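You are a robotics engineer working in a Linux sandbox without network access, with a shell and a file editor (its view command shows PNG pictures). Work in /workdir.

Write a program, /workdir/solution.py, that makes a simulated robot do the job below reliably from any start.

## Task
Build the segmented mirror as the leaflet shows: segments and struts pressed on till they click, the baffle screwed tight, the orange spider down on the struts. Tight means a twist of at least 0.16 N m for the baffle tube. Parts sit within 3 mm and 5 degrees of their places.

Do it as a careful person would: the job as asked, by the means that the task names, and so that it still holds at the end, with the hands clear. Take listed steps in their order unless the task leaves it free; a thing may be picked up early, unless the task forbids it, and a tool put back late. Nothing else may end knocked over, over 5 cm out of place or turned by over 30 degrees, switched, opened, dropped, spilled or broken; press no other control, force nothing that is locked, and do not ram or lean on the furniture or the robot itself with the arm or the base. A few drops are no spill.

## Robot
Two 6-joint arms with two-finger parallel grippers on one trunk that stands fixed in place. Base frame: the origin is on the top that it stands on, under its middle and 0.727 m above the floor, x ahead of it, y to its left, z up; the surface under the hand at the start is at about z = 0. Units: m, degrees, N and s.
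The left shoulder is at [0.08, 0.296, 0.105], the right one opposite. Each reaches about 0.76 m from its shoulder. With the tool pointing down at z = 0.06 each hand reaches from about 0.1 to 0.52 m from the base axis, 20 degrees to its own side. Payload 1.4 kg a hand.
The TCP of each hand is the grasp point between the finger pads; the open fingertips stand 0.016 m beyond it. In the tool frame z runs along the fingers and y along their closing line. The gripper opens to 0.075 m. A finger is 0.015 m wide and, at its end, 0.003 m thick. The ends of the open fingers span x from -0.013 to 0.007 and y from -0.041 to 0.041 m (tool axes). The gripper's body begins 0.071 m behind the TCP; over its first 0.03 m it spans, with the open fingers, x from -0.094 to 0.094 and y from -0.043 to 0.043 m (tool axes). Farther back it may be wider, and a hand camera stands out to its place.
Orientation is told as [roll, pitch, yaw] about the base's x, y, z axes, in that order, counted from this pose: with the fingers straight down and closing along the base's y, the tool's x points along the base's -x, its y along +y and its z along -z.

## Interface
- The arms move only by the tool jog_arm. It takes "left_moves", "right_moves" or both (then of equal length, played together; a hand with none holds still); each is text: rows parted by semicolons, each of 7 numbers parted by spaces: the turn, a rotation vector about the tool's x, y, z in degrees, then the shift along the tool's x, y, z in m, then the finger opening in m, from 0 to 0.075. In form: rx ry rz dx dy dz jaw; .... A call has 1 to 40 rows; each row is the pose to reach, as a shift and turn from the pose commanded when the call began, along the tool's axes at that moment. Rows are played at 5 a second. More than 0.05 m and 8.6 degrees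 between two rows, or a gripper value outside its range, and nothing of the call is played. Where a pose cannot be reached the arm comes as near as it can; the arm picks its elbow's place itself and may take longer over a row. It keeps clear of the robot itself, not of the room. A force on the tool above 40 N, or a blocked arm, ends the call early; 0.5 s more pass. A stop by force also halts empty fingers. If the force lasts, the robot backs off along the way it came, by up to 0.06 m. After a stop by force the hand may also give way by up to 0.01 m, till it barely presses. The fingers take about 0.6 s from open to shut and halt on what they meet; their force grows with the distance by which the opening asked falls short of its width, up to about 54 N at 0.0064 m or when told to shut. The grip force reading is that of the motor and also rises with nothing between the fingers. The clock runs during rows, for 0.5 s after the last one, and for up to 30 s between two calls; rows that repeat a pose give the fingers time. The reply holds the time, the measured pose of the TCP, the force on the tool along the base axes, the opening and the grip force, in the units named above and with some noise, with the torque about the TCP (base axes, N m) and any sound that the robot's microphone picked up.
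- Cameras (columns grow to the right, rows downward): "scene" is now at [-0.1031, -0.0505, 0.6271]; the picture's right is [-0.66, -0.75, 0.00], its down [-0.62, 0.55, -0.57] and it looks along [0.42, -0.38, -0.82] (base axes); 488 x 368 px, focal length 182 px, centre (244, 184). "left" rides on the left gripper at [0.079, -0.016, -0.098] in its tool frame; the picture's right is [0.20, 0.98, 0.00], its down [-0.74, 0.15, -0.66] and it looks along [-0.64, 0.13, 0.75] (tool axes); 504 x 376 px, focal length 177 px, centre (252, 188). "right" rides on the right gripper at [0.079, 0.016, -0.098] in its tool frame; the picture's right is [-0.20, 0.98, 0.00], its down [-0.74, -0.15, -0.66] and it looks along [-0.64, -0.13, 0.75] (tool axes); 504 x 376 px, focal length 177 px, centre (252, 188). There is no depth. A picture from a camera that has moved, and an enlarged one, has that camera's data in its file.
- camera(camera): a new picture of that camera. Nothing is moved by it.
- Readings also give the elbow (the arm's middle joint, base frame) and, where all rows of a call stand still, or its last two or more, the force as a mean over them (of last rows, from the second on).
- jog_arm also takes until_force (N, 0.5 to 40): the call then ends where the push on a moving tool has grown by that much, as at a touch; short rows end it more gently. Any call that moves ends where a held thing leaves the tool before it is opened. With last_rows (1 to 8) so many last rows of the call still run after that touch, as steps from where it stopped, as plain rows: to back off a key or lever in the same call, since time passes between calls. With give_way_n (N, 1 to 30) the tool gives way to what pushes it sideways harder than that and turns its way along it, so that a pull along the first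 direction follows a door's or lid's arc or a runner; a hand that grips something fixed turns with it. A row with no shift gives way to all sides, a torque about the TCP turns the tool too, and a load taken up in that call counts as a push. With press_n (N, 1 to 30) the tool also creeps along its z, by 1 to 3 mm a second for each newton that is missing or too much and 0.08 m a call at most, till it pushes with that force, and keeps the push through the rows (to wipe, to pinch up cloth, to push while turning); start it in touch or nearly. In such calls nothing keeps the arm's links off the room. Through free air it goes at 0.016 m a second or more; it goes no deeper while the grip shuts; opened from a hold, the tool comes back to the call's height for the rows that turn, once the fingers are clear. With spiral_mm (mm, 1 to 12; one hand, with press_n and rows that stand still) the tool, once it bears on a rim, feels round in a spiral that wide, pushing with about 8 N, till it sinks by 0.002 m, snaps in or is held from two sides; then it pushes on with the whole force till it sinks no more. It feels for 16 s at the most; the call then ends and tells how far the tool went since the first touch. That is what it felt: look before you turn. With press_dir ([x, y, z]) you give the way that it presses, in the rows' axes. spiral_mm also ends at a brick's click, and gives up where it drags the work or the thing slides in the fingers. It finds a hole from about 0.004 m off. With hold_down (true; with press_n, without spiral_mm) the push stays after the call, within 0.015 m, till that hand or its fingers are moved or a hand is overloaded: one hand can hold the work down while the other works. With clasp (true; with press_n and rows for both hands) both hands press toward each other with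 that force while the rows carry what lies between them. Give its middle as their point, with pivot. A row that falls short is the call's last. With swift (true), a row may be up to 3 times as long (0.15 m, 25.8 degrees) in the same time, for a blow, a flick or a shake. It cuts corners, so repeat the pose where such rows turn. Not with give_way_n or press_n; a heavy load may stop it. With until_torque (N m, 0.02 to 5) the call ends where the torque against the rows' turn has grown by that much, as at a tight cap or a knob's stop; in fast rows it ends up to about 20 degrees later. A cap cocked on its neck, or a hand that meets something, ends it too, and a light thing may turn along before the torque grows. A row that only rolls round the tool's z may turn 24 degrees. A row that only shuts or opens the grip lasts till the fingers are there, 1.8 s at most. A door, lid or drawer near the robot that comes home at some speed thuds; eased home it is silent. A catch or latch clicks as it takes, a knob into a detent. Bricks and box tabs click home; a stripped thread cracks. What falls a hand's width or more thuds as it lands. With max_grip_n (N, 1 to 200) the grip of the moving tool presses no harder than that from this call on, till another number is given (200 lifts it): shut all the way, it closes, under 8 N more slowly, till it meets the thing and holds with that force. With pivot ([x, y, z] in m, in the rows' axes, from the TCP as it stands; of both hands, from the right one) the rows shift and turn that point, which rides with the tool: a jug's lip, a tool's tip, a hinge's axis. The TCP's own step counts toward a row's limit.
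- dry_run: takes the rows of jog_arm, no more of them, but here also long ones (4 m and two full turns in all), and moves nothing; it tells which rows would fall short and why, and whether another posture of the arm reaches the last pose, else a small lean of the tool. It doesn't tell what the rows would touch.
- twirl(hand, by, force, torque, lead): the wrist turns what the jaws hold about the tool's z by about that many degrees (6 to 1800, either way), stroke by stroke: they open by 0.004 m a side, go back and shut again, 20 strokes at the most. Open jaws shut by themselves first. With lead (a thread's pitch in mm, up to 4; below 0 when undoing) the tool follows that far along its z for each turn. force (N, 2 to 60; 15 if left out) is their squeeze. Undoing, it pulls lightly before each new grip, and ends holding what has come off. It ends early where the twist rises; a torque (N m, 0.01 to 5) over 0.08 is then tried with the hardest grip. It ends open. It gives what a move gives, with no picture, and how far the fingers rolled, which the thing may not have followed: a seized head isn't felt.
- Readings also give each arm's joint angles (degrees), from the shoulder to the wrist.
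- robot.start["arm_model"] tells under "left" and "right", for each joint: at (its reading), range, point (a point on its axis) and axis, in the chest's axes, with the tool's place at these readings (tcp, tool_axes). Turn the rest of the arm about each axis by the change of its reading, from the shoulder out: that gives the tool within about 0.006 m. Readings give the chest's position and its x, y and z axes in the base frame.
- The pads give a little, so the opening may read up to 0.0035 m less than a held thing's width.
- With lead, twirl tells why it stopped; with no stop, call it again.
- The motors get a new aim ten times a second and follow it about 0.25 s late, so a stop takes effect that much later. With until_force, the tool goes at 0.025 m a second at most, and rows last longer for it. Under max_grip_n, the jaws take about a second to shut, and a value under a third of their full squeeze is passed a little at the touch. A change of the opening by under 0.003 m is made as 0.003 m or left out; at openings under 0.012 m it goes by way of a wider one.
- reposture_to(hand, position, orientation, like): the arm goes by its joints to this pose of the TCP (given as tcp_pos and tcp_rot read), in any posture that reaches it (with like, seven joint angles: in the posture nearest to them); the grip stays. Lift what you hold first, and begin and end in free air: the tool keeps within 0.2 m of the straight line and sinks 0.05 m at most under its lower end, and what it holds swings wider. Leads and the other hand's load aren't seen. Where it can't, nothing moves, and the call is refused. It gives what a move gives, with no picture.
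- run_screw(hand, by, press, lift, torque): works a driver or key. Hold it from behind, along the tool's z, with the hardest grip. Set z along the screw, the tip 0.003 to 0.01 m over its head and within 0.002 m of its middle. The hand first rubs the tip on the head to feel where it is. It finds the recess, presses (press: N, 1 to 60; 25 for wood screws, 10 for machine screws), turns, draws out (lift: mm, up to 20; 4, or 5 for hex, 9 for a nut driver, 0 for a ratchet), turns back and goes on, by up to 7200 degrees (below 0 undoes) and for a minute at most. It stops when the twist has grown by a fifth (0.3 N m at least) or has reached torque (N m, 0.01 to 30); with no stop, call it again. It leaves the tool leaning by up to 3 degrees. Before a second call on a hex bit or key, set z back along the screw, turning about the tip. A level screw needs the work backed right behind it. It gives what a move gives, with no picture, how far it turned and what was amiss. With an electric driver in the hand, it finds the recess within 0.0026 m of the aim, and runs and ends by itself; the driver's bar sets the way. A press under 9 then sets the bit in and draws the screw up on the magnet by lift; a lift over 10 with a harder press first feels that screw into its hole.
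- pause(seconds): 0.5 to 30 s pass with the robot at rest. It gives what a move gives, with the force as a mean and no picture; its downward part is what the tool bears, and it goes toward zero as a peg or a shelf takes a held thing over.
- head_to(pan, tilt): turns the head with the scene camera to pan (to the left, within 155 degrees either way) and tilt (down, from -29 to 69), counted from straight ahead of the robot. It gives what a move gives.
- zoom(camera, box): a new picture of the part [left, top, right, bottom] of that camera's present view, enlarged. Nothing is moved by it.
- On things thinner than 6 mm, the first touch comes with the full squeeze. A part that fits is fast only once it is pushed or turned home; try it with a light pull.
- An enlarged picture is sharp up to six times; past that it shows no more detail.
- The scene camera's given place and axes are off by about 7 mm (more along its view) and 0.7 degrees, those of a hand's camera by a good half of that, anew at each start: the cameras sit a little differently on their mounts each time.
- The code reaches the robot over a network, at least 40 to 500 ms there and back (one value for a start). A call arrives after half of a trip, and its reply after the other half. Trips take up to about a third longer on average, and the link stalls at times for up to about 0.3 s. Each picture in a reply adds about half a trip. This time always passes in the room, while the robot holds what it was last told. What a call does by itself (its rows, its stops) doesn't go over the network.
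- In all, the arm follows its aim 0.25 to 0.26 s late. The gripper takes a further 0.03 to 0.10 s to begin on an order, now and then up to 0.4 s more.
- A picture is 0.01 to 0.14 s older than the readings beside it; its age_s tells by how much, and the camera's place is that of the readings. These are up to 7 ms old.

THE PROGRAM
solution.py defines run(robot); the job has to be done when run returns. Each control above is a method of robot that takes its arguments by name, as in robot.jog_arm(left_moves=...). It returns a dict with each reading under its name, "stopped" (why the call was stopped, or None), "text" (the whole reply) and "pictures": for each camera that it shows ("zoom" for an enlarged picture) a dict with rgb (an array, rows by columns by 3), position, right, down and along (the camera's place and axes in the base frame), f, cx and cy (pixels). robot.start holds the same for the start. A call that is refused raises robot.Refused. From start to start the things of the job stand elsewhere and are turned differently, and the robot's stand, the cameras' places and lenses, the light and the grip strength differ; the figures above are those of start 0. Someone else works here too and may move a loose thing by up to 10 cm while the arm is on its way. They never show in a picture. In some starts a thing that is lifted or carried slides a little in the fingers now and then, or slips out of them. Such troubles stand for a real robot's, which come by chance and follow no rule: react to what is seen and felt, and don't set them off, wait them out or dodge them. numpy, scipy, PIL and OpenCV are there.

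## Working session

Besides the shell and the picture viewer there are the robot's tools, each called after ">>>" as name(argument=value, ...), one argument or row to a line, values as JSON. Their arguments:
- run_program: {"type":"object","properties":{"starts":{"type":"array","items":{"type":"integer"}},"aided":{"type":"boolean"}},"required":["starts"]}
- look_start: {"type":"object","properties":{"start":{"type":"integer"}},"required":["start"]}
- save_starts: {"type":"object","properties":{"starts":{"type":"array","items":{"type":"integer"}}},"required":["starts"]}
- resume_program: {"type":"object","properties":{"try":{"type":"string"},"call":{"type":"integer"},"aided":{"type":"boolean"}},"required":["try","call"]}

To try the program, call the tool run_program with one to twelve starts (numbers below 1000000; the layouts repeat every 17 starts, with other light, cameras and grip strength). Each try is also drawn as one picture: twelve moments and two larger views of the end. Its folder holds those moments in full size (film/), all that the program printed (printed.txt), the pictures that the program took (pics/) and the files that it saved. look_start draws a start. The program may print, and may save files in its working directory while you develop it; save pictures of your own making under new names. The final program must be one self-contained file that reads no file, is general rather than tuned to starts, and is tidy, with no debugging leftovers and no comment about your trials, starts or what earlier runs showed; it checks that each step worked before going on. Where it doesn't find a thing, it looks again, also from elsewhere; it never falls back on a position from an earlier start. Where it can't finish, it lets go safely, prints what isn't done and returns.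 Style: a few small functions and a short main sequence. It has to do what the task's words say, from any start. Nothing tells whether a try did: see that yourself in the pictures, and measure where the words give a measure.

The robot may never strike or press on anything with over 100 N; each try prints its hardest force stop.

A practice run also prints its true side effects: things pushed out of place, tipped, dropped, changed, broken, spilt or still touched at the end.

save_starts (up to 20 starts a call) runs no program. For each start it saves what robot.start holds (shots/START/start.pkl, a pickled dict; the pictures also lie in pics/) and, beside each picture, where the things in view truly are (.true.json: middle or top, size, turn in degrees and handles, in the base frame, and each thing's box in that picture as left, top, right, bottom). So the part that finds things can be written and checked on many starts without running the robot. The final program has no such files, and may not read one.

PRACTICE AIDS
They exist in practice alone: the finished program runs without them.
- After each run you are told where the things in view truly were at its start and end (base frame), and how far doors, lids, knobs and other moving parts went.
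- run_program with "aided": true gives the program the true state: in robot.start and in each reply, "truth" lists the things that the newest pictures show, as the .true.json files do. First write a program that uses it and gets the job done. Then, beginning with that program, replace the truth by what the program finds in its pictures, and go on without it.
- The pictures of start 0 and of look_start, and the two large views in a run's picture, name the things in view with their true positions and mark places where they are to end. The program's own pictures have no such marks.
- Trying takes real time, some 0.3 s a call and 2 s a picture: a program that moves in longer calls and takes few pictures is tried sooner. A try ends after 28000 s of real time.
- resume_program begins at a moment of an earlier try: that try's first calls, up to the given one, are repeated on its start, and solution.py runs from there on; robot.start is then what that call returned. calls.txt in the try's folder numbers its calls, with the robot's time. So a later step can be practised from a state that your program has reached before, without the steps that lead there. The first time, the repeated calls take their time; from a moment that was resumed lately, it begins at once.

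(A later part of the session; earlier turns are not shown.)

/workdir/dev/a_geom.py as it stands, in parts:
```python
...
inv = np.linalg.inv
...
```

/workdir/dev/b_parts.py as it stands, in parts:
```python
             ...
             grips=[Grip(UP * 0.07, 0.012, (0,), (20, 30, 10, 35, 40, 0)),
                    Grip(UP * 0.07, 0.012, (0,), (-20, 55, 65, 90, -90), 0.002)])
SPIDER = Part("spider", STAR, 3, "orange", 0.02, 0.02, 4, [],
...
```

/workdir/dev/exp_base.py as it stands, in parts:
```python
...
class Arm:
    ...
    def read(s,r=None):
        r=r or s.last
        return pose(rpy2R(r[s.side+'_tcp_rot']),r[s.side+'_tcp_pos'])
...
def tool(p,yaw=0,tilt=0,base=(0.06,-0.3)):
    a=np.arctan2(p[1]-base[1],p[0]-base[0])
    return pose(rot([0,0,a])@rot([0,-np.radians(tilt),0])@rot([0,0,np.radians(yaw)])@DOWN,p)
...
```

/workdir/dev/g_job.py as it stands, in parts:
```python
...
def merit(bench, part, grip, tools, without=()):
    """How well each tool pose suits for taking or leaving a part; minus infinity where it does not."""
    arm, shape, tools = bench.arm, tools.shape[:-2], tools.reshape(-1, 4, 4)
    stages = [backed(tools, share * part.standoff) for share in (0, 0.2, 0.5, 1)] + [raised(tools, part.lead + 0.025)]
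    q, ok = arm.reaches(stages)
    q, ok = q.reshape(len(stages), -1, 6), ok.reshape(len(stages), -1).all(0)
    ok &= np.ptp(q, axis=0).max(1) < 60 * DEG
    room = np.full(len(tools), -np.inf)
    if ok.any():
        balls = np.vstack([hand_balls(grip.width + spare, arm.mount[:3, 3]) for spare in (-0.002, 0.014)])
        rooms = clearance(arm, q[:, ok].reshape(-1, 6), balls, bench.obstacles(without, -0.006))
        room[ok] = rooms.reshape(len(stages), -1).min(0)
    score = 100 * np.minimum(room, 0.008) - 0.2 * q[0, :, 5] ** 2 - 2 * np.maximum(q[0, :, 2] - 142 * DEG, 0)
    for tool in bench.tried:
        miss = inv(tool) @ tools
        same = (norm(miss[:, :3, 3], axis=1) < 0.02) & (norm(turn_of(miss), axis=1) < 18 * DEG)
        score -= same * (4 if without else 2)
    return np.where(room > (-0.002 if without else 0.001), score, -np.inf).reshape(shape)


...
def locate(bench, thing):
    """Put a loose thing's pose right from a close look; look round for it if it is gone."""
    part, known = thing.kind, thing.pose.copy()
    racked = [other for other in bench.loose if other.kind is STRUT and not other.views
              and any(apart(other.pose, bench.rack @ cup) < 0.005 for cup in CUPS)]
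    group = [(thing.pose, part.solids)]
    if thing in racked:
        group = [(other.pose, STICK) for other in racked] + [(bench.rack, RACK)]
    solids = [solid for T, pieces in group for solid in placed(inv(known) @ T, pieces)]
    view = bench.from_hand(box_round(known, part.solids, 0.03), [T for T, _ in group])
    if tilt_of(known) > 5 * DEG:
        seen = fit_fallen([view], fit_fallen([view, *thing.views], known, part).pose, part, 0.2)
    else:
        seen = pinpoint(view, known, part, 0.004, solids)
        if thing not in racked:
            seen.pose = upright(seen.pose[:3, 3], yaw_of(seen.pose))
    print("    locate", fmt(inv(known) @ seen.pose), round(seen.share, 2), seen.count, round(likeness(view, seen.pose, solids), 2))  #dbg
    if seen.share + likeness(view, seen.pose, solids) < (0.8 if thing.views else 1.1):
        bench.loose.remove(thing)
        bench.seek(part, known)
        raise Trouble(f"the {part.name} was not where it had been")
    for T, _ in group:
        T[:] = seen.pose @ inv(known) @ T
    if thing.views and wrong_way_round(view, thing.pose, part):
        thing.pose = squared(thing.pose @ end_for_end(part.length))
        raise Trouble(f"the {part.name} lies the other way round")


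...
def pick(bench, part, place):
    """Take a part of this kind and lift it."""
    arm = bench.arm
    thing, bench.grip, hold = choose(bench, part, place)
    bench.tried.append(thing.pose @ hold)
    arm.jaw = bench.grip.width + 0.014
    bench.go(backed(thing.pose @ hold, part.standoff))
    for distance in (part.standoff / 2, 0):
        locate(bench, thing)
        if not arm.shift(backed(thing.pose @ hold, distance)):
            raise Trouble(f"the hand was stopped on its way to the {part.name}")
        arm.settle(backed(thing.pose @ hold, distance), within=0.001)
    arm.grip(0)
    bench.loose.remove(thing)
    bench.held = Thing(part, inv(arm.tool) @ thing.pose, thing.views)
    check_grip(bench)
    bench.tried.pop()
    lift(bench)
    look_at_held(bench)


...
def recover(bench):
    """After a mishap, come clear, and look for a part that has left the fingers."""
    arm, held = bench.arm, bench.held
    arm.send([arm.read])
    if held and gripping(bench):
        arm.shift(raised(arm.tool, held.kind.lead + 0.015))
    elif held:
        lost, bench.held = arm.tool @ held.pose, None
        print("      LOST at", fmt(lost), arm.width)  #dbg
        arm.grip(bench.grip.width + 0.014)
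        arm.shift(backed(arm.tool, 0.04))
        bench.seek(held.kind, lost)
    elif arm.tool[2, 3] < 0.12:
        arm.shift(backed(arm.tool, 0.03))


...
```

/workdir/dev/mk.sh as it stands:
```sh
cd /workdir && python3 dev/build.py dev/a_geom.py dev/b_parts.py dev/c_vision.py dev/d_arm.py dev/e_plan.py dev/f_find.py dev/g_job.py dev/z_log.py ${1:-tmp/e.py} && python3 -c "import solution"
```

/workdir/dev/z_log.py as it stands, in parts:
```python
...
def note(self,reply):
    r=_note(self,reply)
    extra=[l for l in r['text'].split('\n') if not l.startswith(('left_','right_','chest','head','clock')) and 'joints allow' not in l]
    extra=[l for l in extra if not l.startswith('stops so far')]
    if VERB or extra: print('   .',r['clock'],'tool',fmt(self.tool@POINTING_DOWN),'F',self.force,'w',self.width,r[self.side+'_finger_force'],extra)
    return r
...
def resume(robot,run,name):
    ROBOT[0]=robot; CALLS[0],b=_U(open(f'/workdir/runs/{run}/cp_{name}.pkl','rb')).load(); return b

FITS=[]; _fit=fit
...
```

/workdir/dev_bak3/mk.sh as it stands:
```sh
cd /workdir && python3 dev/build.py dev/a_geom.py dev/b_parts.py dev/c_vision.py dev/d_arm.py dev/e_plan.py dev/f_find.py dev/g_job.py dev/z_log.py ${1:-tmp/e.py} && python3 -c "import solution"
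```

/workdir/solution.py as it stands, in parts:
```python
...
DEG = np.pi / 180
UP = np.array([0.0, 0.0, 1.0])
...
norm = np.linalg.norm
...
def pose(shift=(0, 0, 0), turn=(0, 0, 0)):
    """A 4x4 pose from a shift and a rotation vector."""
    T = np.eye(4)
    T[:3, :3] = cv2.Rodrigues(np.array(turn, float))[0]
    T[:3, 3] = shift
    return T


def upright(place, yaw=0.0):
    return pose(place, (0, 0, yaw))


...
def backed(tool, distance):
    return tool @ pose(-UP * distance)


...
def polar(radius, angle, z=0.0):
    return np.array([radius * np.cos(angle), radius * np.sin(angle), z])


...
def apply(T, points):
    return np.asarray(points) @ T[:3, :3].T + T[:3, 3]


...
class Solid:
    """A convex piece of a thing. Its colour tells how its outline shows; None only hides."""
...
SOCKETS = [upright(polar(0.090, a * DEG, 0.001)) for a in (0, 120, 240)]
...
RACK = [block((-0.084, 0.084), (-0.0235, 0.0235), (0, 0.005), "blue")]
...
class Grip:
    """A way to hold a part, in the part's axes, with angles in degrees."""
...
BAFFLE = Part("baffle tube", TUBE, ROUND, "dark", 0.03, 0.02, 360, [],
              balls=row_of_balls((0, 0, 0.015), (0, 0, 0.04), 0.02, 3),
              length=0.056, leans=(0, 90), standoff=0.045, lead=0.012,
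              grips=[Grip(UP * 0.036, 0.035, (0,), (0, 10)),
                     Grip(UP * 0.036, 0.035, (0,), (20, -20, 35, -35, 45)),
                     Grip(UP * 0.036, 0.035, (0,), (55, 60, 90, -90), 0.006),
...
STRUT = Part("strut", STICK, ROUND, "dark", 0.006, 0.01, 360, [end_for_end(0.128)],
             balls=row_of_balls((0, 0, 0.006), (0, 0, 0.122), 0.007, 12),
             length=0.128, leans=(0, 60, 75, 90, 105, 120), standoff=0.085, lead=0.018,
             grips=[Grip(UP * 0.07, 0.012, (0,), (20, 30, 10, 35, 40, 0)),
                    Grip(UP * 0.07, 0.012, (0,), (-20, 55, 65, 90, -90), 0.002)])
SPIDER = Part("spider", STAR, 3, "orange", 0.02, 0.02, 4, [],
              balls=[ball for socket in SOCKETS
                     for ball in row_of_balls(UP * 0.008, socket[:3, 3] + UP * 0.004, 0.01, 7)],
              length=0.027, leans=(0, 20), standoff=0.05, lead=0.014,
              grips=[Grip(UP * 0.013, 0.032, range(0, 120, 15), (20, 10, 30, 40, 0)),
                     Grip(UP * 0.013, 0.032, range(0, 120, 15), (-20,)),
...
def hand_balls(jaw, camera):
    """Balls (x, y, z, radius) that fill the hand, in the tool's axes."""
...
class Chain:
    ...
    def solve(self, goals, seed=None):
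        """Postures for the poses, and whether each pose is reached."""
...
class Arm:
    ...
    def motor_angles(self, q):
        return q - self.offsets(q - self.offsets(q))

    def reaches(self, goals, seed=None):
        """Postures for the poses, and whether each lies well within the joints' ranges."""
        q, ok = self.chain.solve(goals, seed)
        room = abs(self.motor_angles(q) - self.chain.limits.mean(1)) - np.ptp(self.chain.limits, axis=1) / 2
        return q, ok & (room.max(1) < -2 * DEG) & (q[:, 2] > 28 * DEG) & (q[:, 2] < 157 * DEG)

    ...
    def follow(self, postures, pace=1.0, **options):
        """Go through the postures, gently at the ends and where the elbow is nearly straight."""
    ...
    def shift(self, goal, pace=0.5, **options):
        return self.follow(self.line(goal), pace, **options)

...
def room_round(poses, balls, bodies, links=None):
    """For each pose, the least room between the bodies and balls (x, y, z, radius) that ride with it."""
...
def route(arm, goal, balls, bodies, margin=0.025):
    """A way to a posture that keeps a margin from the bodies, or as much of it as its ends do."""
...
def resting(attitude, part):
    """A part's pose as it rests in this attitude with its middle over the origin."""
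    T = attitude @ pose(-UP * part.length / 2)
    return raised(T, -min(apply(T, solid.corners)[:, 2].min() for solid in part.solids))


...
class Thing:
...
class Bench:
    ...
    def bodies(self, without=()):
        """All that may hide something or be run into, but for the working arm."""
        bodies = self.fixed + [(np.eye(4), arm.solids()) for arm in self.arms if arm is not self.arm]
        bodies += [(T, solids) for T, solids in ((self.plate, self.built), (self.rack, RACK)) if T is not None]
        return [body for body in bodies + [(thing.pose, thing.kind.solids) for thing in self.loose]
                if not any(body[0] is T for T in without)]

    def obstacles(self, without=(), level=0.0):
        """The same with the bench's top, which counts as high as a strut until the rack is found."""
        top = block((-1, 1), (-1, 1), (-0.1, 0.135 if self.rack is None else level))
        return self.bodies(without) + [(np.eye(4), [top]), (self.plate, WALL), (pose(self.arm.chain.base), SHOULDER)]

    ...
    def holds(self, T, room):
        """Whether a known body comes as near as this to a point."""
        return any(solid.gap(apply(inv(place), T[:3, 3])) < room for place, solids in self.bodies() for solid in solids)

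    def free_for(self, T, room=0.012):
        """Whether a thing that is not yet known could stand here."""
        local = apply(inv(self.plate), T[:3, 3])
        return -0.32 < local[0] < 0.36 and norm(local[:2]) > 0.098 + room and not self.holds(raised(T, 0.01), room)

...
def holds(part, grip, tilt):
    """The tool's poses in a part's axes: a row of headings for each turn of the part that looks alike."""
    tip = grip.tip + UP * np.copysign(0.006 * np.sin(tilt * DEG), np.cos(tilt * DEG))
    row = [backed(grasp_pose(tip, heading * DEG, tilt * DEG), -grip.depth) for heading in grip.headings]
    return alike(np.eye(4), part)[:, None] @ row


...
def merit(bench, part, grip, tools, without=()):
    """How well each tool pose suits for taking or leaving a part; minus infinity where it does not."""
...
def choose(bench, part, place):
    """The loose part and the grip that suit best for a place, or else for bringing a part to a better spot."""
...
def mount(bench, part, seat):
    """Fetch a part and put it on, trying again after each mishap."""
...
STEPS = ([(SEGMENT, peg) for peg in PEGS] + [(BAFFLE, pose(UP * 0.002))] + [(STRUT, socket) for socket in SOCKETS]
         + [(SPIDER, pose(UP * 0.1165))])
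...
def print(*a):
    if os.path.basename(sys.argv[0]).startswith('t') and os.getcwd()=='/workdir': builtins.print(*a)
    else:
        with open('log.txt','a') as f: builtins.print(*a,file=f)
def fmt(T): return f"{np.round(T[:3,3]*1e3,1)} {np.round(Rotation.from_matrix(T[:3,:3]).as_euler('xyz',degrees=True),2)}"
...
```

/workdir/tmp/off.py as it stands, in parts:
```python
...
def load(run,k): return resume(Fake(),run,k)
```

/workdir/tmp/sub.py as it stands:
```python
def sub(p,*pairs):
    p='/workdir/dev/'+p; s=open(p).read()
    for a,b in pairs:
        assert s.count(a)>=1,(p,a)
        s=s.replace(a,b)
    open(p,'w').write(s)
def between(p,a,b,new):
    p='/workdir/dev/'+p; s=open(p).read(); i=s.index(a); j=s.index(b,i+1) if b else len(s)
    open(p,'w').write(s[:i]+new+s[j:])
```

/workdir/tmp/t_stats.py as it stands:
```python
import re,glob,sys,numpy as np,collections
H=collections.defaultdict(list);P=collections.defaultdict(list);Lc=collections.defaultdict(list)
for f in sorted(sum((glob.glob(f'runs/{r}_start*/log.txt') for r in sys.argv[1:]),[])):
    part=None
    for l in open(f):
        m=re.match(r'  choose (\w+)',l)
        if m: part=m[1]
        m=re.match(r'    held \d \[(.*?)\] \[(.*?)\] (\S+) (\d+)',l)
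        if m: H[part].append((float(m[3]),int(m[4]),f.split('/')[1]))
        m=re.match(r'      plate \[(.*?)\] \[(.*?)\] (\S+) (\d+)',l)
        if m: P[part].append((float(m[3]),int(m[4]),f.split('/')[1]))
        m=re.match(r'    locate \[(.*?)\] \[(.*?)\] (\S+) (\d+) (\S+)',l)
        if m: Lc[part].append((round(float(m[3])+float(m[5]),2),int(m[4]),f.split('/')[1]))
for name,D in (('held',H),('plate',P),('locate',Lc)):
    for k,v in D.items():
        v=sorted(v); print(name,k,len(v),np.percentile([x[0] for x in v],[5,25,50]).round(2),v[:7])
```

```bash
cd /workdir; python3 tmp/t_stats.py 021 022 023 024 025 026 027 2>&1 | cut -c1-420; for f in runs/0[23][0-9]_*/log.txt; do awk -v F=$f '/checkpoint seek/{if(best!="")print F, best; best=""} /fallen/{if($NF=="False")best=$0} END{if(best!="")print F,best}' $f; done | cut -c1-150
```

```text
held mirror 140 [0.79 0.87 0.91] [(0.7, 138, '027_start5'), (0.72, 63, '027_start38'), (0.75, 68, '027_start24'), (0.75, 80, '027_start5'), (0.76, 78, '027_start38'), (0.78, 83, '027_start38'), (0.78, 92, '027_start38')]
held baffle 20 [0.66 0.76 0.8 ] [(0.65, 81, '027_start38'), (0.66, 71, '027_start24'), (0.68, 74, '027_start24'), (0.73, 88, '027_start5'), (0.74, 93, '027_start29'), (0.77, 88, '027_start5'), (0.77, 95, '027_start29')]
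held strut 60 [0.72 0.77 0.85] [(0.49, 49, '027_start5'), (0.63, 57, '027_start5'), (0.66, 62, '027_start22'), (0.72, 60, '027_start5'), (0.72, 67, '027_start22'), (0.73, 62, '027_start5'), (0.73, 63, '027_start5')]
held spider 26 [0.17 0.73 0.84] [(0.12, 30, '027_start5'), (0.14, 31, '027_start5'), (0.27, 58, '027_start5'), (0.61, 83, '027_start24'), (0.68, 91, '027_start24'), (0.7, 211, '027_start29'), (0.73, 217, '027_start38')]
plate mirror 806 [0.84 0.92 0.95] [(0.63, 194, '021_start13'), (0.69, 193, '021_start13'), (0.73, 190, '021_start13'), (0.74, 265, '021_start3'), (0.75, 212, '021_start13'), (0.76, 199, '021_start13'), (0.76, 261, '023_start12')]
plate baffle 107 [0.79 0.82 0.86] [(0.71, 408, '025_start15'), (0.72, 411, '024_start7'), (0.76, 301, '027_start5'), (0.79, 352, '025_start15'), (0.79, 358, '027_start38'), (0.79, 364, '027_start38'), (0.79, 429, '021_start3')]
plate strut 279 [0.71 0.78 0.84] [(0.58, 157, '024_start8'), (0.66, 140, '025_start15'), (0.67, 181, '025_start1'), (0.68, 110, '025_start1'), (0.68, 189, '024_start6'), (0.68, 248, '027_start38'), (0.69, 143, '024_start7')]
plate spider 81 [0.77 0.81 0.83] [(0.08, 27, '027_start5'), (0.74, 323, '027_start38'), (0.76, 328, '027_start38'), (0.76, 348, '027_start38'), (0.77, 245, '026_start4'), (0.77, 263, '026_start4'), (0.77, 346, '027_start38')]
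locate mirror 502 [1.72 1.86 1.91] [(0.0, 0, '021_start8'), (0.0, 0, '025_start1'), (0.01, 0, '021_start13'), (0.01, 0, '021_start6'), (0.01, 0, '027_start33'), (0.04, 4, '026_start14'), (0.06, 3, '027_start24')]
locate baffle 77 [1.86 1.92 1.94] [(0.04, 0, '022_start2'), (1.72, 104, '025_start15'), (1.75, 107, '025_start15'), (1.85, 113, '022_start2'), (1.86, 113, '022_start9'), (1.88, 116, '022_start9'), (1.89, 113, '023_start9')]
locate strut 172 [1.32 1.47 1.58] [(1.13, 202, '024_start8'), (1.16, 197, '024_start8'), (1.17, 197, '024_start8'), (1.19, 197, '024_start8'), (1.25, 234, '025_start15'), (1.25, 270, '025_start15'), (1.26, 234, '023_start11')]
locate spider 60 [1.74 1.81 1.87] [(1.63, 143, '027_start38'), (1.69, 159, '027_start38'), (1.71, 242, '025_start15'), (1.74, 107, '027_start24'), (1.76, 95, '026_start7'), (1.77, 117, '026_start7'), (1.77, 171, '026_start6')]
runs/022_start2/log.txt     fallen [ 375.7 -393.9    7.8] [ -1.3    5.57 150.92] 0.75 92 False
runs/022_start2/log.txt     fallen [ 361.2 -257.5   44.3] [-17.35   0.98 -25.89] 0.72 99 False
runs/022_start2/log.txt     fallen [278.6 -16.2   7.5] [176.9   88.63  53.  ] 0.92 121 False
runs/022_start2/log.txt     fallen [209.2 -38.1   8.9] [114.89  88.61 -96.15] 0.7 112 False
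runs/022_start2/log.txt     fallen [ 353.7 -456.3   16.7] [ -0.07  89.73 -29.93] 1.0 151 False
runs/022_start2/log.txt     fallen [224.5 -84.2  18.7] [178.72  86.97 141.36] 0.99 130 False
runs/022_start2/log.txt     fallen [190.9 -38.2  29.4] [1.14 0.25 0.  ] 0.98 124 False
runs/022_start2/log.txt     fallen [ 339.3 -451.3    5.7] [177.86  89.3  -27.8 ] 0.88 178 False
runs/022_start2/log.txt     fallen [173.  -21.1   8.8] [-179.56   88.95  157.99] 0.68 108 False
runs/022_start9/log.txt     fallen [309.8 120.8   9.4] [ 1.15 -2.28 -1.51] 0.68 81 False
runs/022_start9/log.txt     fallen [328.7 241.5  44.9] [ -8.98  21.44 142.48] 0.94 145 False
runs/022_start9/log.txt     fallen [456.4 393.    4.6] [ 178.29   89.73 -168.33] 0.95 119 False
runs/022_start9/log.txt     fallen [207.3 354.3  17.2] [ 0.21 89.9  19.78] 1.0 166 False
runs/022_start9/log.txt     fallen [ 96.2 137.4  35.2] [  2.11  65.54 109.49] 0.93 194 False
runs/023_start13/log.txt     fallen [468.4 -59.9   8.9] [-0.05 -0.6  -4.77] 0.78 96 False
runs/023_start9/log.txt     fallen [328.9 426.8   7.2] [1.02 0.22 1.53] 0.93 123 False
runs/025_start1/log.txt     fallen [ 212.8 -231.     7.4] [  9.81   5.43 -69.84] 0.84 138 False
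runs/026_start14/log.txt     fallen [ 481.2 -480.     7.7] [-1.48  0.69 52.93] 0.85 110 False
runs/026_start14/log.txt     fallen [ 556.2 -294.9   31.2] [16.57  9.82 85.7 ] 0.82 160 False
runs/027_start24/log.txt     fallen [121.1 -78.1  10.4] [ 2.34 -0.82 31.07] 0.8 97 False
runs/027_start29/log.txt     fallen [ 252.2 -277.8    8. ] [  0.84  -1.6  -79.21] 0.94 123 False
runs/027_start33/log.txt     fallen [ 114.8 -308.9    8.1] [-0.16  0.55 44.15] 0.86 95 False
runs/032_start33/log.txt     fallen [ 114.9 -308.8    8.1] [ 0.84  0.17 44.22] 0.83 92 False
runs/033_start33/log.txt     fallen [ 115.3 -308.3    8. ] [ 0.32  0.57 45.31] 0.86 96 False
runs/034_start22/log.txt     fallen [267.8 137.2  25.6] [ 45.62  89.61 146.04] 0.93 108 False
runs/034_start22/log.txt     fallen [255.1 456.2  25.7] [54.43 25.16 31.15] 0.94 114 False
runs/035_start22/log.txt     fallen [289.2 443.5   9.6] [-2.96 -2.02 20.48] 0.89 48 False
runs/036_start22/log.txt     fallen [289.  443.2   9.5] [-1.36 -1.04 21.79] 0.9 47 False
runs/036_start22/log.txt     fallen [471.9 212.9   9. ] [-1.25  1.54 88.  ] 0.95 139 False
runs/036_start22/log.txt     fallen [475.4 211.9  10.4] [   0.29    0.12 -151.69] 0.95 140 False
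runs/036_start22/log.txt     fallen [474.2 212.4  10.8] [-0.66  0.11 28.32] 0.97 142 False
runs/036_start22/log.txt     fallen [474.6 213.   10.5] [-0.71  0.22 28.53] 0.95 140 False
runs/036_start22/log.txt     fallen [475.8 212.1  10. ] [-1.04 -0.26 28.16] 0.97 141 False
runs/036_start22/log.txt     fallen [474.9 212.4  10.8] [-0.31  0.65 88.06] 0.98 144 False
runs/036_start22/log.txt     fallen [476.2 212.4   9.8] [-0.71  0.34 88.5 ] 0.97 142 False
runs/036_start22/log.txt     fallen [474.7 212.6  10.4] [-1.35 -0.26 28.48] 0.95 138 False
runs/036_start22/log.txt     fallen [474.  212.6  10.6] [-0.8   0.38 28.49] 0.94 138 False
runs/036_start22/log.txt     fallen [474.3 211.9  10.8] [-0.57  0.36 27.97] 0.97 143 False
runs/036_start22/log.txt     fallen [474.1 212.6  11.1] [-0.81  0.72 28.51] 0.95 139 False
runs/036_start22/log.txt     fallen [474.5 212.4  10. ] [-1.15  1.88 88.04] 0.91 133 False
runs/036_start22/log.txt     fallen [474.6 212.6  10.5] [-0.62 -0.05 28.21] 0.96 141 False
runs/036_start22/log.txt     fallen [474.4 212.8  10. ] [-0.25 -1.   28.57] 0.97 142 False
runs/036_start22/log.txt     fallen [474.2 212.6  10.3] [-0.65 -0.04 28.71] 0.99 145 False
runs/037_start22/log.txt     fallen [471.5 212.9   9.9] [-1.09  1.42 88.09] 0.96 140 False
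runs/037_start22/log.txt     fallen [456.5 156.6  25.8] [ -19.57   89.37 -147.84] 0.99 129 False
runs/037_start22/log.txt     fallen [456.9 156.4   9.2] [-0.18 -0.87 19.75] 0.93 136 False
runs/039_start29/log.txt     fallen [ 544.  -219.1   49.7] [ 0.95 -7.9  -0.08] 0.62 65 False
runs/039_start29/log.txt     fallen [ 541.  -227.4   61.9] [ 173.74   89.75 -128.47] 0.38 32 False
runs/039_start29/log.txt     fallen [ 312.9 -297.3    8.1] [-179.78   76.86  121.03] 0.5 35 False
runs/039_start29/log.txt     fallen [ 327.3 -252.    60.8] [-0.54  7.85  0.14] 0.35 41 False
runs/039_start29/log.txt     fallen [ 458.3 -136.1   41.5] [177.21  74.   163.1 ] 0.55 46 False
runs/039_start29/log.txt     fallen [ 542.7 -216.7   49.6] [ -3.64 -13.36   0.37] 0.56 59 False
runs/039_start29/log.txt     fallen [ 527.6 -206.    41.8] [  2.63  83.8  -62.1 ] 0.48 41 False
runs/039_start29/log.txt     fallen [ 323.5 -249.8   65.3] [ 5.77 15.21  0.96] 0.3 37 False
runs/039_start29/log.txt     fallen [ 517.8 -415.5   11.1] [  0.88  88.17 -67.09] 0.39 21 False
runs/039_start29/log.txt     fallen [ 457.5 -136.5   42.5] [ -4.18  77.83 163.24] 0.54 47 False
runs/039_start29/log.txt     fallen [ 316.2 -335.4   19.3] [-178.88   87.89  138.44] 0.2 24 False
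runs/039_start29/log.txt     fallen [ 463.8 -147.3   34. ] [ 16.26 -12.51  -1.89] 0.67 37 False
runs/039_start29/log.txt     fallen [ 389.1 -167.2   66.7] [147.38  89.84 -18.1 ] 0.34 69 False
runs/039_start29/log.txt     fallen [ 679.5 -516.    17.5] [-178.76   87.29   28.65] 0.98 60 False
```

```bash
cd /workdir; for f in runs/0[23][0-9]_*/log.txt; do awk -v F=$f '/choose/{c=$2} /locate/{ if ($(NF-2)+$NF<1.4 && $(NF-2)+$NF>0.3 && c!="strut" || $(NF-2)+$NF<1.15 && $(NF-2)+$NF>0.3) print F,c,$0}' $f; done | cut -c1-170
```

```text
runs/023_start13/log.txt mirror     locate [21.6 28.4  1.1] [0.17 0.69 1.72] 0.15 16 0.2
runs/024_start8/log.txt strut     locate [-0.3  0.8 -0.8] [ 0.    0.   -0.21] 0.7 202 0.43
runs/027_start38/log.txt mirror     locate [-2.   4.2 12.3] [-0.42 -0.16  0.45] 0.5 62 0.73
runs/027_start38/log.txt mirror     locate [-1.4  0.4 -3.2] [ 0.    0.   -0.58] 0.43 51 0.67
runs/039_start29/log.txt baffle     locate [1.  0.2 3.6] [-1.8  -5.77  0.07] 0.43 46 0.46
runs/039_start29/log.txt baffle     locate [ 5.  -4.3  4.4] [-5.09 -6.56  0.33] 0.28 28 0.51
runs/039_start29/log.txt baffle     locate [ 5.3 -2.2  4.7] [ -5.24 -13.44   0.66] 0.56 43 0.23
runs/039_start29/log.txt baffle     locate [ 4.3 -3.2  1.3] [-4.62 -3.5   0.12] 0.31 29 0.39
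runs/039_start29/log.txt baffle     locate [ 1.  -9.   5.7] [-0.23  0.12  0.22] 0.42 48 0.46
runs/039_start29/log.txt baffle     locate [ 11.5   1.7 -10.4] [-0.53 -5.24  0.01] 0.4 24 0.49
runs/039_start29/log.txt baffle     locate [-0.9  1.8  0.2] [1.42 0.3  0.  ] 0.36 24 0.4
```

```bash
cd /workdir/tmp; cat > p61.py <<'EOF'
from sub import *
sub('g_job.py',("< (0.8 if thing.views else 1.1):","< 1:"))
EOF
python3 p61.py; cd ..; grep "== checkpoint" runs/027_start29/log.txt; cp tmp/e_drop.py tmp/e_x.py; echo "RESUME=('027_start29',7); CASES=[(7,(0.11,60,0.06),5),(8,(0.05,0,0.075),5),(9,None,8),(10,(0.07,0,0.19),0)]" >> tmp/e_x.py; sh dev/mk.sh tmp/e_x.py
```

```text
== checkpoint 0 call 36 clock 41.1
== checkpoint 1 call 67 clock 121.9
== checkpoint 2 call 103 clock 171.0
== checkpoint 3 call 147 clock 229.2
== checkpoint seek1 call 168 clock 262.6
== checkpoint 4 call 203 clock 322.3
== checkpoint 5 call 245 clock 384.9
== checkpoint 6 call 282 clock 435.3
== checkpoint 7 call 356 clock 621.9
== checkpoint 8 call 399 clock 677.2
== checkpoint 9 call 439 clock 730.1
== checkpoint 10 call 490 clock 795.4
== checkpoint 11 call 573 clock 907.0
```

>>> resume_program(
  try="027_start29",
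  call=356,
  aided=true,
)

```text
start 29: the program ran to its end; ended at 622 s after 1 calls; force stops 0; side effects: none; picture: runs/040_start29/film.png
truly, at the start (base frame, m): secondary mirror spider middle [0.627, -0.657, 0.014], turned -131.0 degrees; mirror segment middle [0.26, -0.277, 0.008], turned -24.0 degrees; mirror segment middle [0.15, -0.213, 0.008], turned -104.0 degrees; mirror segment middle [0.35, -0.37, 0.008], turned 149.0 degrees; mirror segment middle [0.248, -0.163, 0.008], turned -24.0 degrees; mirror segment middle [0.286, -0.071, 0.008], turned -55.0 degrees; mirror segment middle [0.103, -0.028, 0.008], turned 69.0 degrees; baffle tube middle [0.443, -0.505, 0.028], turned -161.0 degrees; carbon strut middle [0.513, -0.4, 0.069], turned -45.0 degrees; carbon strut middle [0.548, -0.435, 0.069], turned -45.0 degrees; carbon strut middle [0.583, -0.47, 0.069], turned -45.0 degrees
truly, at the end (base frame, m): secondary mirror spider middle [0.627, -0.657, 0.014], turned -131.0 degrees; mirror segment middle [0.373, -0.218, 0.04], turned -45.0 degrees; mirror segment middle [0.397, -0.305, 0.04], turned -105.0 degrees; mirror segment middle [0.424, -0.204, 0.04], turned 75.0 degrees; mirror segment middle [0.46, -0.241, 0.04], turned -45.0 degrees; mirror segment middle [0.447, -0.291, 0.04], turned -105.0 degrees; mirror segment middle [0.36, -0.268, 0.04], turned -45.0 degrees; baffle tube middle [0.41, -0.255, 0.056], turned -134.0 degrees; leaflet middle [0.56, -0.128, 0.133], turned -45.0 degrees
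```

```bash
cd /workdir; cat runs/040_start29/log.txt runs/040_start29/printed.txt | tail -20; cat runs/040_start29/calls.txt | tail -3
```

```text
  choose strut [ 503.5 -395.6    6.1] [  0.13  -0.3  135.42] tilt 20 score 1.58
   . 622.2 tool [ 519.6 -236.   160.1] [ -3.44 -16.99  41.88] F [-8.8  0.1 -5.4] w 0.0263 0.0 ['right hand out of reach, approached as far as the arm can: row 6 (row 6: joint 4 at its end (1 is at the shoulder); short by 0.02 m and 4.0 degrees)']
FAILED the arm was stopped on its way
355 617.6 s jog_arm
356 619.8 s jog_arm
357 622.2 s jog_arm
```

```bash
cd /workdir; cat tmp/off.py; grep -A12 "checkpoint 7" runs/027_start29/log.txt | cut -c1-250; cat > tmp/t70.py <<'EOF'
import sys; sys.path.insert(0,'/workdir'); sys.path.insert(0,'/workdir/tmp')
from off import *
import solution as S
from solution import *
b=load('027_start29',7); arm=b.arm
print(np.degrees(arm.chain.limits).T, np.degrees(arm.q), np.degrees(arm.read_q), fmt(arm.tool), fmt(arm.aim), fmt(arm.read))
thing,b.grip,hold=choose(b,STRUT,b.plate@SOCKETS[0])
goal=backed(thing.pose@hold,STRUT.standoff); arm.jaw=0.026
q,ok=arm.reaches(goal); balls=hand_balls(arm.jaw,arm.mount[:3,3])
way=route(arm,q[0],balls,b.obstacles()); print(np.degrees(way)); print(np.degrees(arm.motor_angles(np.array(way))))
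def send(aims,**k):
    for T in aims: print(fmt(T), np.degrees(arm.chain.solve(T,arm.read_q)[0]).round(1))
arm.send=send; arm.follow(way)
EOF
python3 tmp/t70.py
```

```text
import sys; sys.path.insert(0,'/workdir')
import solution; from solution import *
solution.VERB=False
class Fake: pass
def load(run,k): return resume(Fake(),run,k)
== checkpoint 7 call 356 clock 621.9
  choose strut [ 503.5 -395.6    6.1] [  0.13  -0.3  135.42] tilt 20 score 1.58
    locate [-1.   0.4  1.8] [0.16 0.57 0.03] 0.81 280 0.71
    locate [ 0.6 -0.1 -0.2] [-0.07 -0.01  0.04] 0.84 265 0.72
    held 0 [0.3 0.4 0.1] [ 0.16  0.03 -0.1 ] 0.88 79 [69, 69, 61, 49] 
    held 0 [ 0.1  0.1 -0.1] [-0.16  0.01  0.04] 0.85 75 [64, 61, 54, 39] 
      plate [ 1.  -0.2 -0.1] [-0.87 -0.52 -0.37] 0.88 176
    held 1 [0. 0. 0.] [ 0.    0.02 -0.01] 0.85 74 [61, 63, 57, 41] 
      plate [ 1.5  0.  -0.4] [-1.16 -0.56 -0.32] 0.84 169
    held 1 [-0.  0. -0.] [ 0.04  0.01 -0.02] 0.84 76 [64, 64, 58, 51] 
      plate [ 1.1 -0.3 -0.3] [-1.23 -0.67 -0.37] 0.83 169
      lower [ 0.4  0.7 20.2] lag 0.8 [4.8 2.  2.1]
      lower [-1.  -1.  17.1] lag -0.3 [7.  2.4 3.1]
[[-148.  -88.    2.  -88.    2. -118.]
 [ 173.  118.  175.   88.  178.  118.]] [ 6.95664816 26.00115553 72.45887161 81.25221407 89.88998494  7.46146893] [ 6.95662943 26.06367376 71.77737644 79.54040725 91.39553543  8.34956662] [ 401.2 -252.3  125.2] [179.85   0.28 179.5 ] [ 412.1 -255.3  125.9] [-179.2    3.   177.9] [ 411.5 -254.8  126.1] [-179.     2.8  178.6]
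  choose strut [ 503.5 -395.6    6.1] [  0.13  -0.3  135.42] tilt 20 score 1.58
[[-10.10229432  27.90633053  58.7225138   74.75831112  96.49036586  18.404024  ]]
[[-10.10231305  27.97837085  58.03504395  72.90840225  97.99715108  19.29212169]]
[ 416.9 -260.9  128.2] [-178.82    3.9   177.  ] [[ 6.  26.2 71.  79.2 91.8  9. ]]
[ 427.2 -273.5  132.7] [-178.55    6.11  173.81] [[ 4.1 26.4 69.4 78.4 92.5 10.2]]
[ 441.6 -293.4  140. ] [-178.32    9.42  169.01] [[ 1.2 26.7 67.1 77.3 93.6 12. ]]
[ 454.5 -314.6  148. ] [-178.32   12.73  164.16] [[-1.7 27.  64.8 76.2 94.7 13.9]]
[ 465.9 -336.9  156.6] [-178.55   16.01  159.26] [[-4.5 27.3 62.6 75.1 95.8 15.7]]
[ 475.7 -360.2  165.8] [-179.03   19.27  154.27] [[-7.3 27.7 60.3 74.  96.9 17.5]]
[ 481.2 -376.3  172.2] [-179.5    21.42  150.88] [[-9.2 27.9 58.8 73.3 97.6 18.7]]
[ 483.7 -384.4  175.6] [-179.77   22.48  149.16] [[-10.1  28.   58.   72.9  98.   19.3]]
[ 483.7 -384.4  175.6] [-179.77   22.48  149.16] [[-10.1  28.   58.   72.9  98.   19.3]]
```

```bash
cd /workdir/tmp; cat > p62.py <<'EOF'
from sub import *
sub('z_log.py',(".load(); return b\n",""".load()
    if hasattr(robot,'start'):
        a=b.arm; lag=inv(a.read)@a.aim; old=a.read; a.note(robot.start); a.aim=a.read@lag; print('resumed off by',fmt(inv(old)@a.read))
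    return b
"""))
EOF
python3 p62.py; cd ..; sh dev/mk.sh tmp/e_x.py
```

```text
(no output)
```

>>> resume_program(
  try="027_start29",
  call=356,
  aided=true,
)

```text
start 29: the program ran to its end; ended at 725 s after 44 calls; force stops 0; side effects: none; picture: runs/041_start29/film.png
truly, at the start (base frame, m): secondary mirror spider middle [0.627, -0.657, 0.014], turned -131.0 degrees; mirror segment middle [0.26, -0.277, 0.008], turned -24.0 degrees; mirror segment middle [0.15, -0.213, 0.008], turned -104.0 degrees; mirror segment middle [0.35, -0.37, 0.008], turned 149.0 degrees; mirror segment middle [0.248, -0.163, 0.008], turned -24.0 degrees; mirror segment middle [0.286, -0.071, 0.008], turned -55.0 degrees; mirror segment middle [0.103, -0.028, 0.008], turned 69.0 degrees; baffle tube middle [0.443, -0.505, 0.028], turned -161.0 degrees; carbon strut middle [0.513, -0.4, 0.069], turned -45.0 degrees; carbon strut middle [0.548, -0.435, 0.069], turned -45.0 degrees; carbon strut middle [0.583, -0.47, 0.069], turned -45.0 degrees
truly, at the end (base frame, m): secondary mirror spider middle [0.627, -0.657, 0.014], turned -131.0 degrees; mirror segment middle [0.373, -0.218, 0.04], turned -45.0 degrees; mirror segment middle [0.397, -0.305, 0.04], turned -105.0 degrees; mirror segment middle [0.424, -0.204, 0.04], turned 75.0 degrees; mirror segment middle [0.46, -0.241, 0.04], turned -45.0 degrees; mirror segment middle [0.447, -0.291, 0.04], turned -105.0 degrees; mirror segment middle [0.36, -0.268, 0.04], turned -45.0 degrees; baffle tube middle [0.41, -0.255, 0.056], turned -134.0 degrees; carbon strut middle [0.536, -0.373, 0.006], turned -139.0 degrees; carbon strut middle [0.548, -0.435, 0.069], turned -45.0 degrees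; carbon strut middle [0.583, -0.47, 0.069], turned -45.0 degrees; leaflet middle [0.56, -0.128, 0.133], turned -45.0 degrees
```

```bash
cd /workdir; grep -vE "lower|press|plate|held|fallen" runs/041_start29/log.txt | cut -c1-220; cat runs/041_start29/printed.txt | tail -20
```

```text
resumed off by [-0.1  4.6 -2.5] [ -0.94  -0.54 -61.39]
  choose strut [ 503.5 -395.6    6.1] [  0.13  -0.3  135.42] tilt 20 score 1.58
    locate [-1.4  1.3  1.5] [ 0.14  0.43 -0.11] 0.83 280 0.72
    locate [ 1.2 -1.4  0.4] [-0.01  0.18  0.24] 0.84 263 0.71
#### drop strut [ 504.2 -257.4   62.9] [  2.14  -3.1  161.51]
      LOST at [ 506.3 -257.2   65.5] [  2.47  -2.59 162.35] 0.0699
== checkpoint seek1 call 384 clock 670.6
#### truth [([0.536, -0.373, 0.006], -139.0, 90), ([0.548, -0.435, 0.069], -45.0, 0), ([0.583, -0.47, 0.069], -45.0, 0)]
#### found [ 532.5 -373.     5.8] [179.47  88.87 -50.01] strut
== checkpoint d7 call 384 clock 670.6
no strut can be gripped; trying again
no strut can be gripped; trying again
no strut can be gripped; trying again
no strut can be gripped; trying again
no strut can be gripped; trying again
no strut can be gripped; trying again
no strut can be gripped; trying again
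no strut can be gripped; trying again
no strut can be gripped; trying again
no strut can be gripped; trying again
no strut can be gripped; trying again
no strut can be gripped; trying again
no strut can be gripped; trying again
no strut can be gripped; trying again
no strut can be gripped; trying again
no strut can be gripped; trying again
FAILED the strut could not be put on
```

View /workdir/runs/041_start29/film.png

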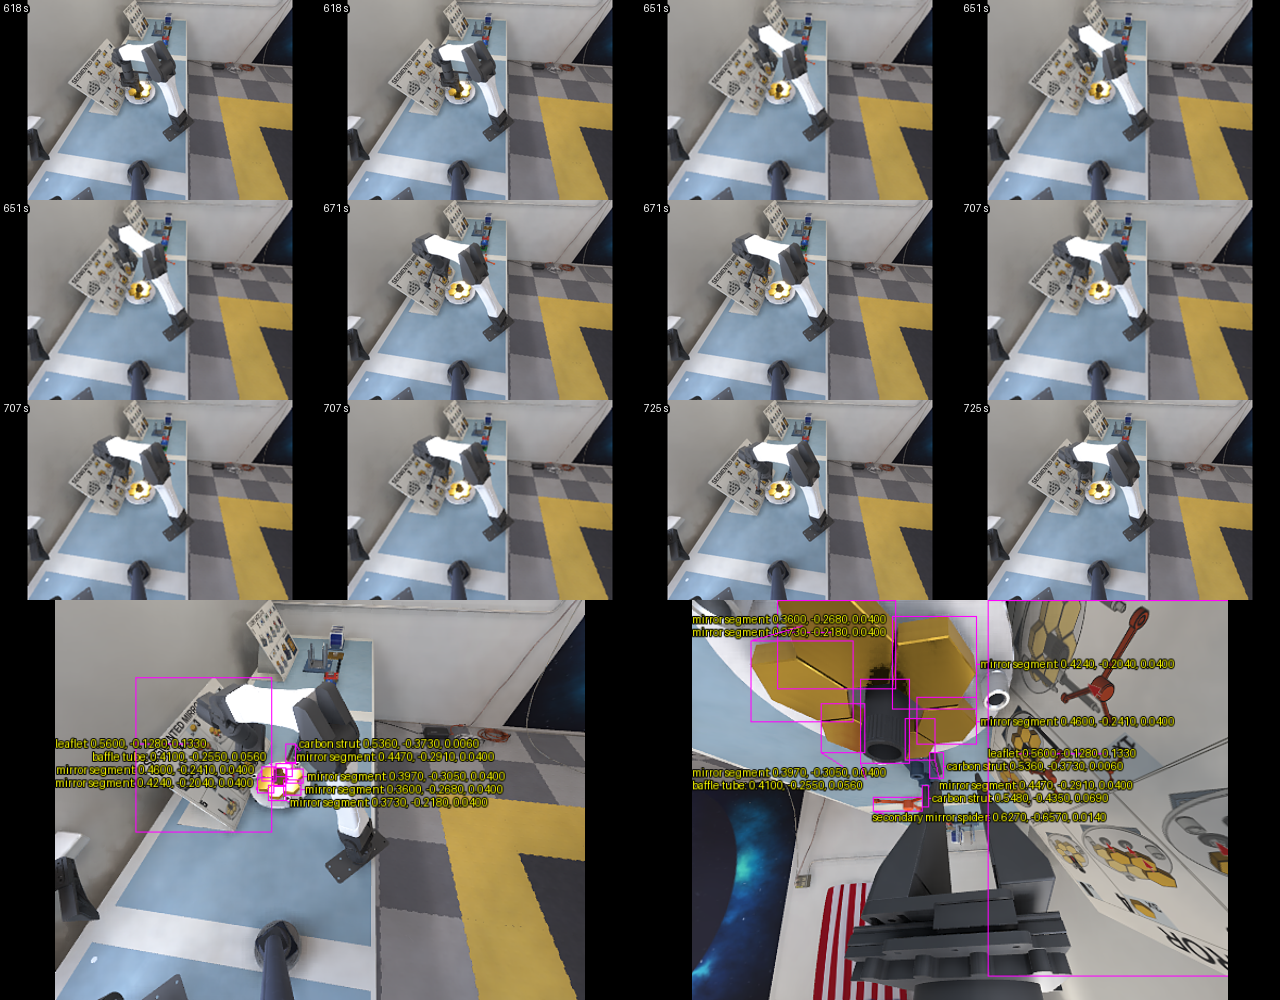

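```bash
cd /workdir; cat > tmp/t71.py <<'EOF'
import sys; sys.path.insert(0,'/workdir'); sys.path.insert(0,'/workdir/tmp')
from off import *
from solution import *
b=load('041_start29','d7'); arm=b.arm
t=b.loose[-1]; print(fmt(inv(b.rack)@t.pose), fmt(inv(b.plate)@t.pose))
for keep in (True,False):
    if not keep: b.loose=[x for x in b.loose if x.kind is not STRUT or x is t]
    for h in (0.03,0.05,0.07,0.09):
        g=Grip(UP*h,0.012,(0,),(55,65,90,-90,115),0.002)
        print(keep,h,[round(merit(b,STRUT,g,t.pose@holds(STRUT,g,tilt),[t.pose]).max(),2) for tilt in g.tilts])
EOF
python3 tmp/t71.py
```

```text
[-12.1 -31.8   3.4] [-164.72   89.16 -169.31] [   1.3 -237.1  -22.5] [179.47  88.87 -95.09]
True 0.03 [np.float64(-inf), np.float64(-inf), np.float64(-inf), np.float64(-inf), np.float64(-inf)]
True 0.05 [np.float64(-inf), np.float64(-inf), np.float64(-inf), np.float64(-inf), np.float64(-inf)]
True 0.07 [np.float64(-inf), np.float64(-inf), np.float64(-inf), np.float64(-inf), np.float64(-inf)]
True 0.09 [np.float64(-inf), np.float64(-inf), np.float64(-inf), np.float64(-inf), np.float64(-inf)]
False 0.03 [np.float64(-inf), np.float64(-inf), np.float64(-inf), np.float64(-inf), np.float64(-inf)]
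False 0.05 [np.float64(-inf), np.float64(-inf), np.float64(-inf), np.float64(-inf), np.float64(-inf)]
False 0.07 [np.float64(-inf), np.float64(-inf), np.float64(-inf), np.float64(-inf), np.float64(-inf)]
False 0.09 [np.float64(-inf), np.float64(-inf), np.float64(-inf), np.float64(-0.26), np.float64(-inf)]
```

```bash
cd /workdir/tmp; cat > p63.py <<'EOF'
from sub import *
sub('b_parts.py',("""(-20, 55, 65, 90, -90), 0.002)])""","""(-20, 55, 65, 90, -90), 0.002),
                    Grip(UP * 0.095, 0.012, (0,), (60, 90, -90), 0.002),
                    Grip(UP * 0.035, 0.012, (0,), (120, 90, -90), 0.002)])"""))
sub('g_job.py',
("    for tool in bench.tried:\n","    score -= 8 * (room < -0.002)\n    for tool in bench.tried:\n"),
("room > (-0.002 if without else 0.001)","room > (-0.005 if without else 0.001)"),
("""        if not arm.shift(backed(thing.pose @ hold, distance)):
""","""        if not arm.shift(backed(thing.pose @ hold, distance)):
            arm.shift(backed(arm.tool, part.standoff / 2))
"""),
("""    elif arm.tool[2, 3] < 0.12:
        arm.shift(backed(arm.tool, 0.03))
""",""))
EOF
python3 p63.py; cd ..; sh dev/mk.sh tmp/e_x.py; cat > tmp/t71.py <<'EOF'
import sys; sys.path.insert(0,'/workdir'); sys.path.insert(0,'/workdir/tmp')
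from off import *
from solution import *
b=load('041_start29','d7'); arm=b.arm
t=b.loose[-1]; print(fmt(inv(b.rack)@t.pose), fmt(inv(b.plate)@t.pose))
for keep in (True,False):
    if not keep: b.loose=[x for x in b.loose if x.kind is not STRUT or x is t]
    for g in STRUT.grips:
        print(keep,g.tip[2],[float(round(merit(b,STRUT,g,t.pose@holds(STRUT,g,tilt),[t.pose]).max(),2)) for tilt in g.tilts])
EOF
python3 tmp/t71.py
```

```text
[-12.1 -31.8   3.4] [-164.72   89.16 -169.31] [   1.3 -237.1  -22.5] [179.47  88.87 -95.09]
True 0.07 [-inf, -inf, -inf, -inf, -inf, -inf]
True 0.07 [-inf, -inf, -inf, -inf, -inf]
True 0.095 [-inf, -inf, -inf]
True 0.035 [-inf, -inf, -inf]
False 0.07 [-inf, -inf, -inf, -inf, -inf, -inf]
False 0.07 [-inf, -inf, -inf, -inf, -8.4]
False 0.095 [-inf, -inf, -0.26]
False 0.035 [-inf, -inf, -inf]
```

```bash
cd /workdir; cat > tmp/t72.py <<'EOF'
import sys; sys.path.insert(0,'/workdir'); sys.path.insert(0,'/workdir/tmp')
from off import *
from solution import *
import time
rng=np.random.default_rng(0)
part,k={'s':(STRUT,9),'b':(BAFFLE,6),'p':(SPIDER,10)}[sys.argv[1]]
for run in ('027_start22','027_start24','027_start29','027_start38'):
    b=load(run,k); b.loose=[x for x in b.loose if x.kind is not part]; base=list(b.loose); b.tried=[]
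    n=0; bad=[]
    while n<15:
        c=b.plate[:3,3]*(1,1,0)+polar(rng.uniform(0.11,0.28),rng.uniform(0,7))
        lean=0 if part is SPIDER else 90
        T=pose(c)@resting(upright((0,0,0),rng.uniform(0,7))@pose(turn=(0,lean*DEG,0)),part)
        b.loose=list(base)
        if room_round(T[None],np.array(part.balls),b.bodies())[0]<-0.001 or not b.free_for(pose(c),-0.02): continue
        ground=Solid([point * (1, 1, 0) + UP * z for point in (*b.stands, b.arm.chain.base,b.plate[:3,3]) for z in (-1, 1)])
        n+=1; b.loose=base+[Thing(part,T,(1,))]
        t0=time.time()
        try:
            import io,contextlib
            with contextlib.redirect_stdout(io.StringIO()): choose(b,part,b.plate@STEPS[k][1])
        except Trouble:
            L=b.fixed[-1][0]
            bad.append((np.round(apply(inv(b.plate),c)[:2]*1e3),round(norm(c-b.arm.chain.base),2),'leaf',round(room_round(T[None],np.array(part.balls),[b.fixed[-1]])[0],3),'rack',round(room_round(T[None],np.array(part.balls),[(b.rack,RACK)])[0],3)))
    print(run,len(bad),'of',n); [print('   ',x) for x in bad]
EOF
(python3 tmp/t72.py s > tmp/o1.txt 2>&1 &  python3 tmp/t72.py b > tmp/o2.txt 2>&1; wait); cat tmp/o1.txt tmp/o2.txt
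```

```text
/workdir/tmp/t72.py:21: UserWarning: Gimbal lock detected. Setting third angle to zero since it is not possible to uniquely determine all angles.
  with contextlib.redirect_stdout(io.StringIO()): choose(b,part,b.plate@STEPS[k][1])
027_start22 1 of 15
    (array([ 58., 225.]), np.float64(0.11), 'leaf', np.float64(0.05), 'rack', np.float64(0.05))
027_start24 0 of 15
027_start29 0 of 15
027_start38 0 of 15
/workdir/tmp/t72.py:21: UserWarning: Gimbal lock detected. Setting third angle to zero since it is not possible to uniquely determine all angles.
  with contextlib.redirect_stdout(io.StringIO()): choose(b,part,b.plate@STEPS[k][1])
027_start22 1 of 15
    (array([  43., -161.]), np.float64(0.41), 'leaf', np.float64(0.05), 'rack', np.float64(0.021))
027_start24 1 of 15
    (array([  47., -255.]), np.float64(0.58), 'leaf', np.float64(0.035), 'rack', np.float64(0.025))
027_start29 1 of 15
    (array([  55., -223.]), np.float64(0.54), 'leaf', np.float64(0.018), 'rack', np.float64(0.029))
027_start38 3 of 15
    (array([  66., -246.]), np.float64(0.59), 'leaf', np.float64(0.05), 'rack', np.float64(0.048))
    (array([  51., -182.]), np.float64(0.53), 'leaf', np.float64(0.034), 'rack', np.float64(0.03))
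    (array([  70., -256.]), np.float64(0.6), 'leaf', np.float64(0.05), 'rack', np.float64(0.044))
```

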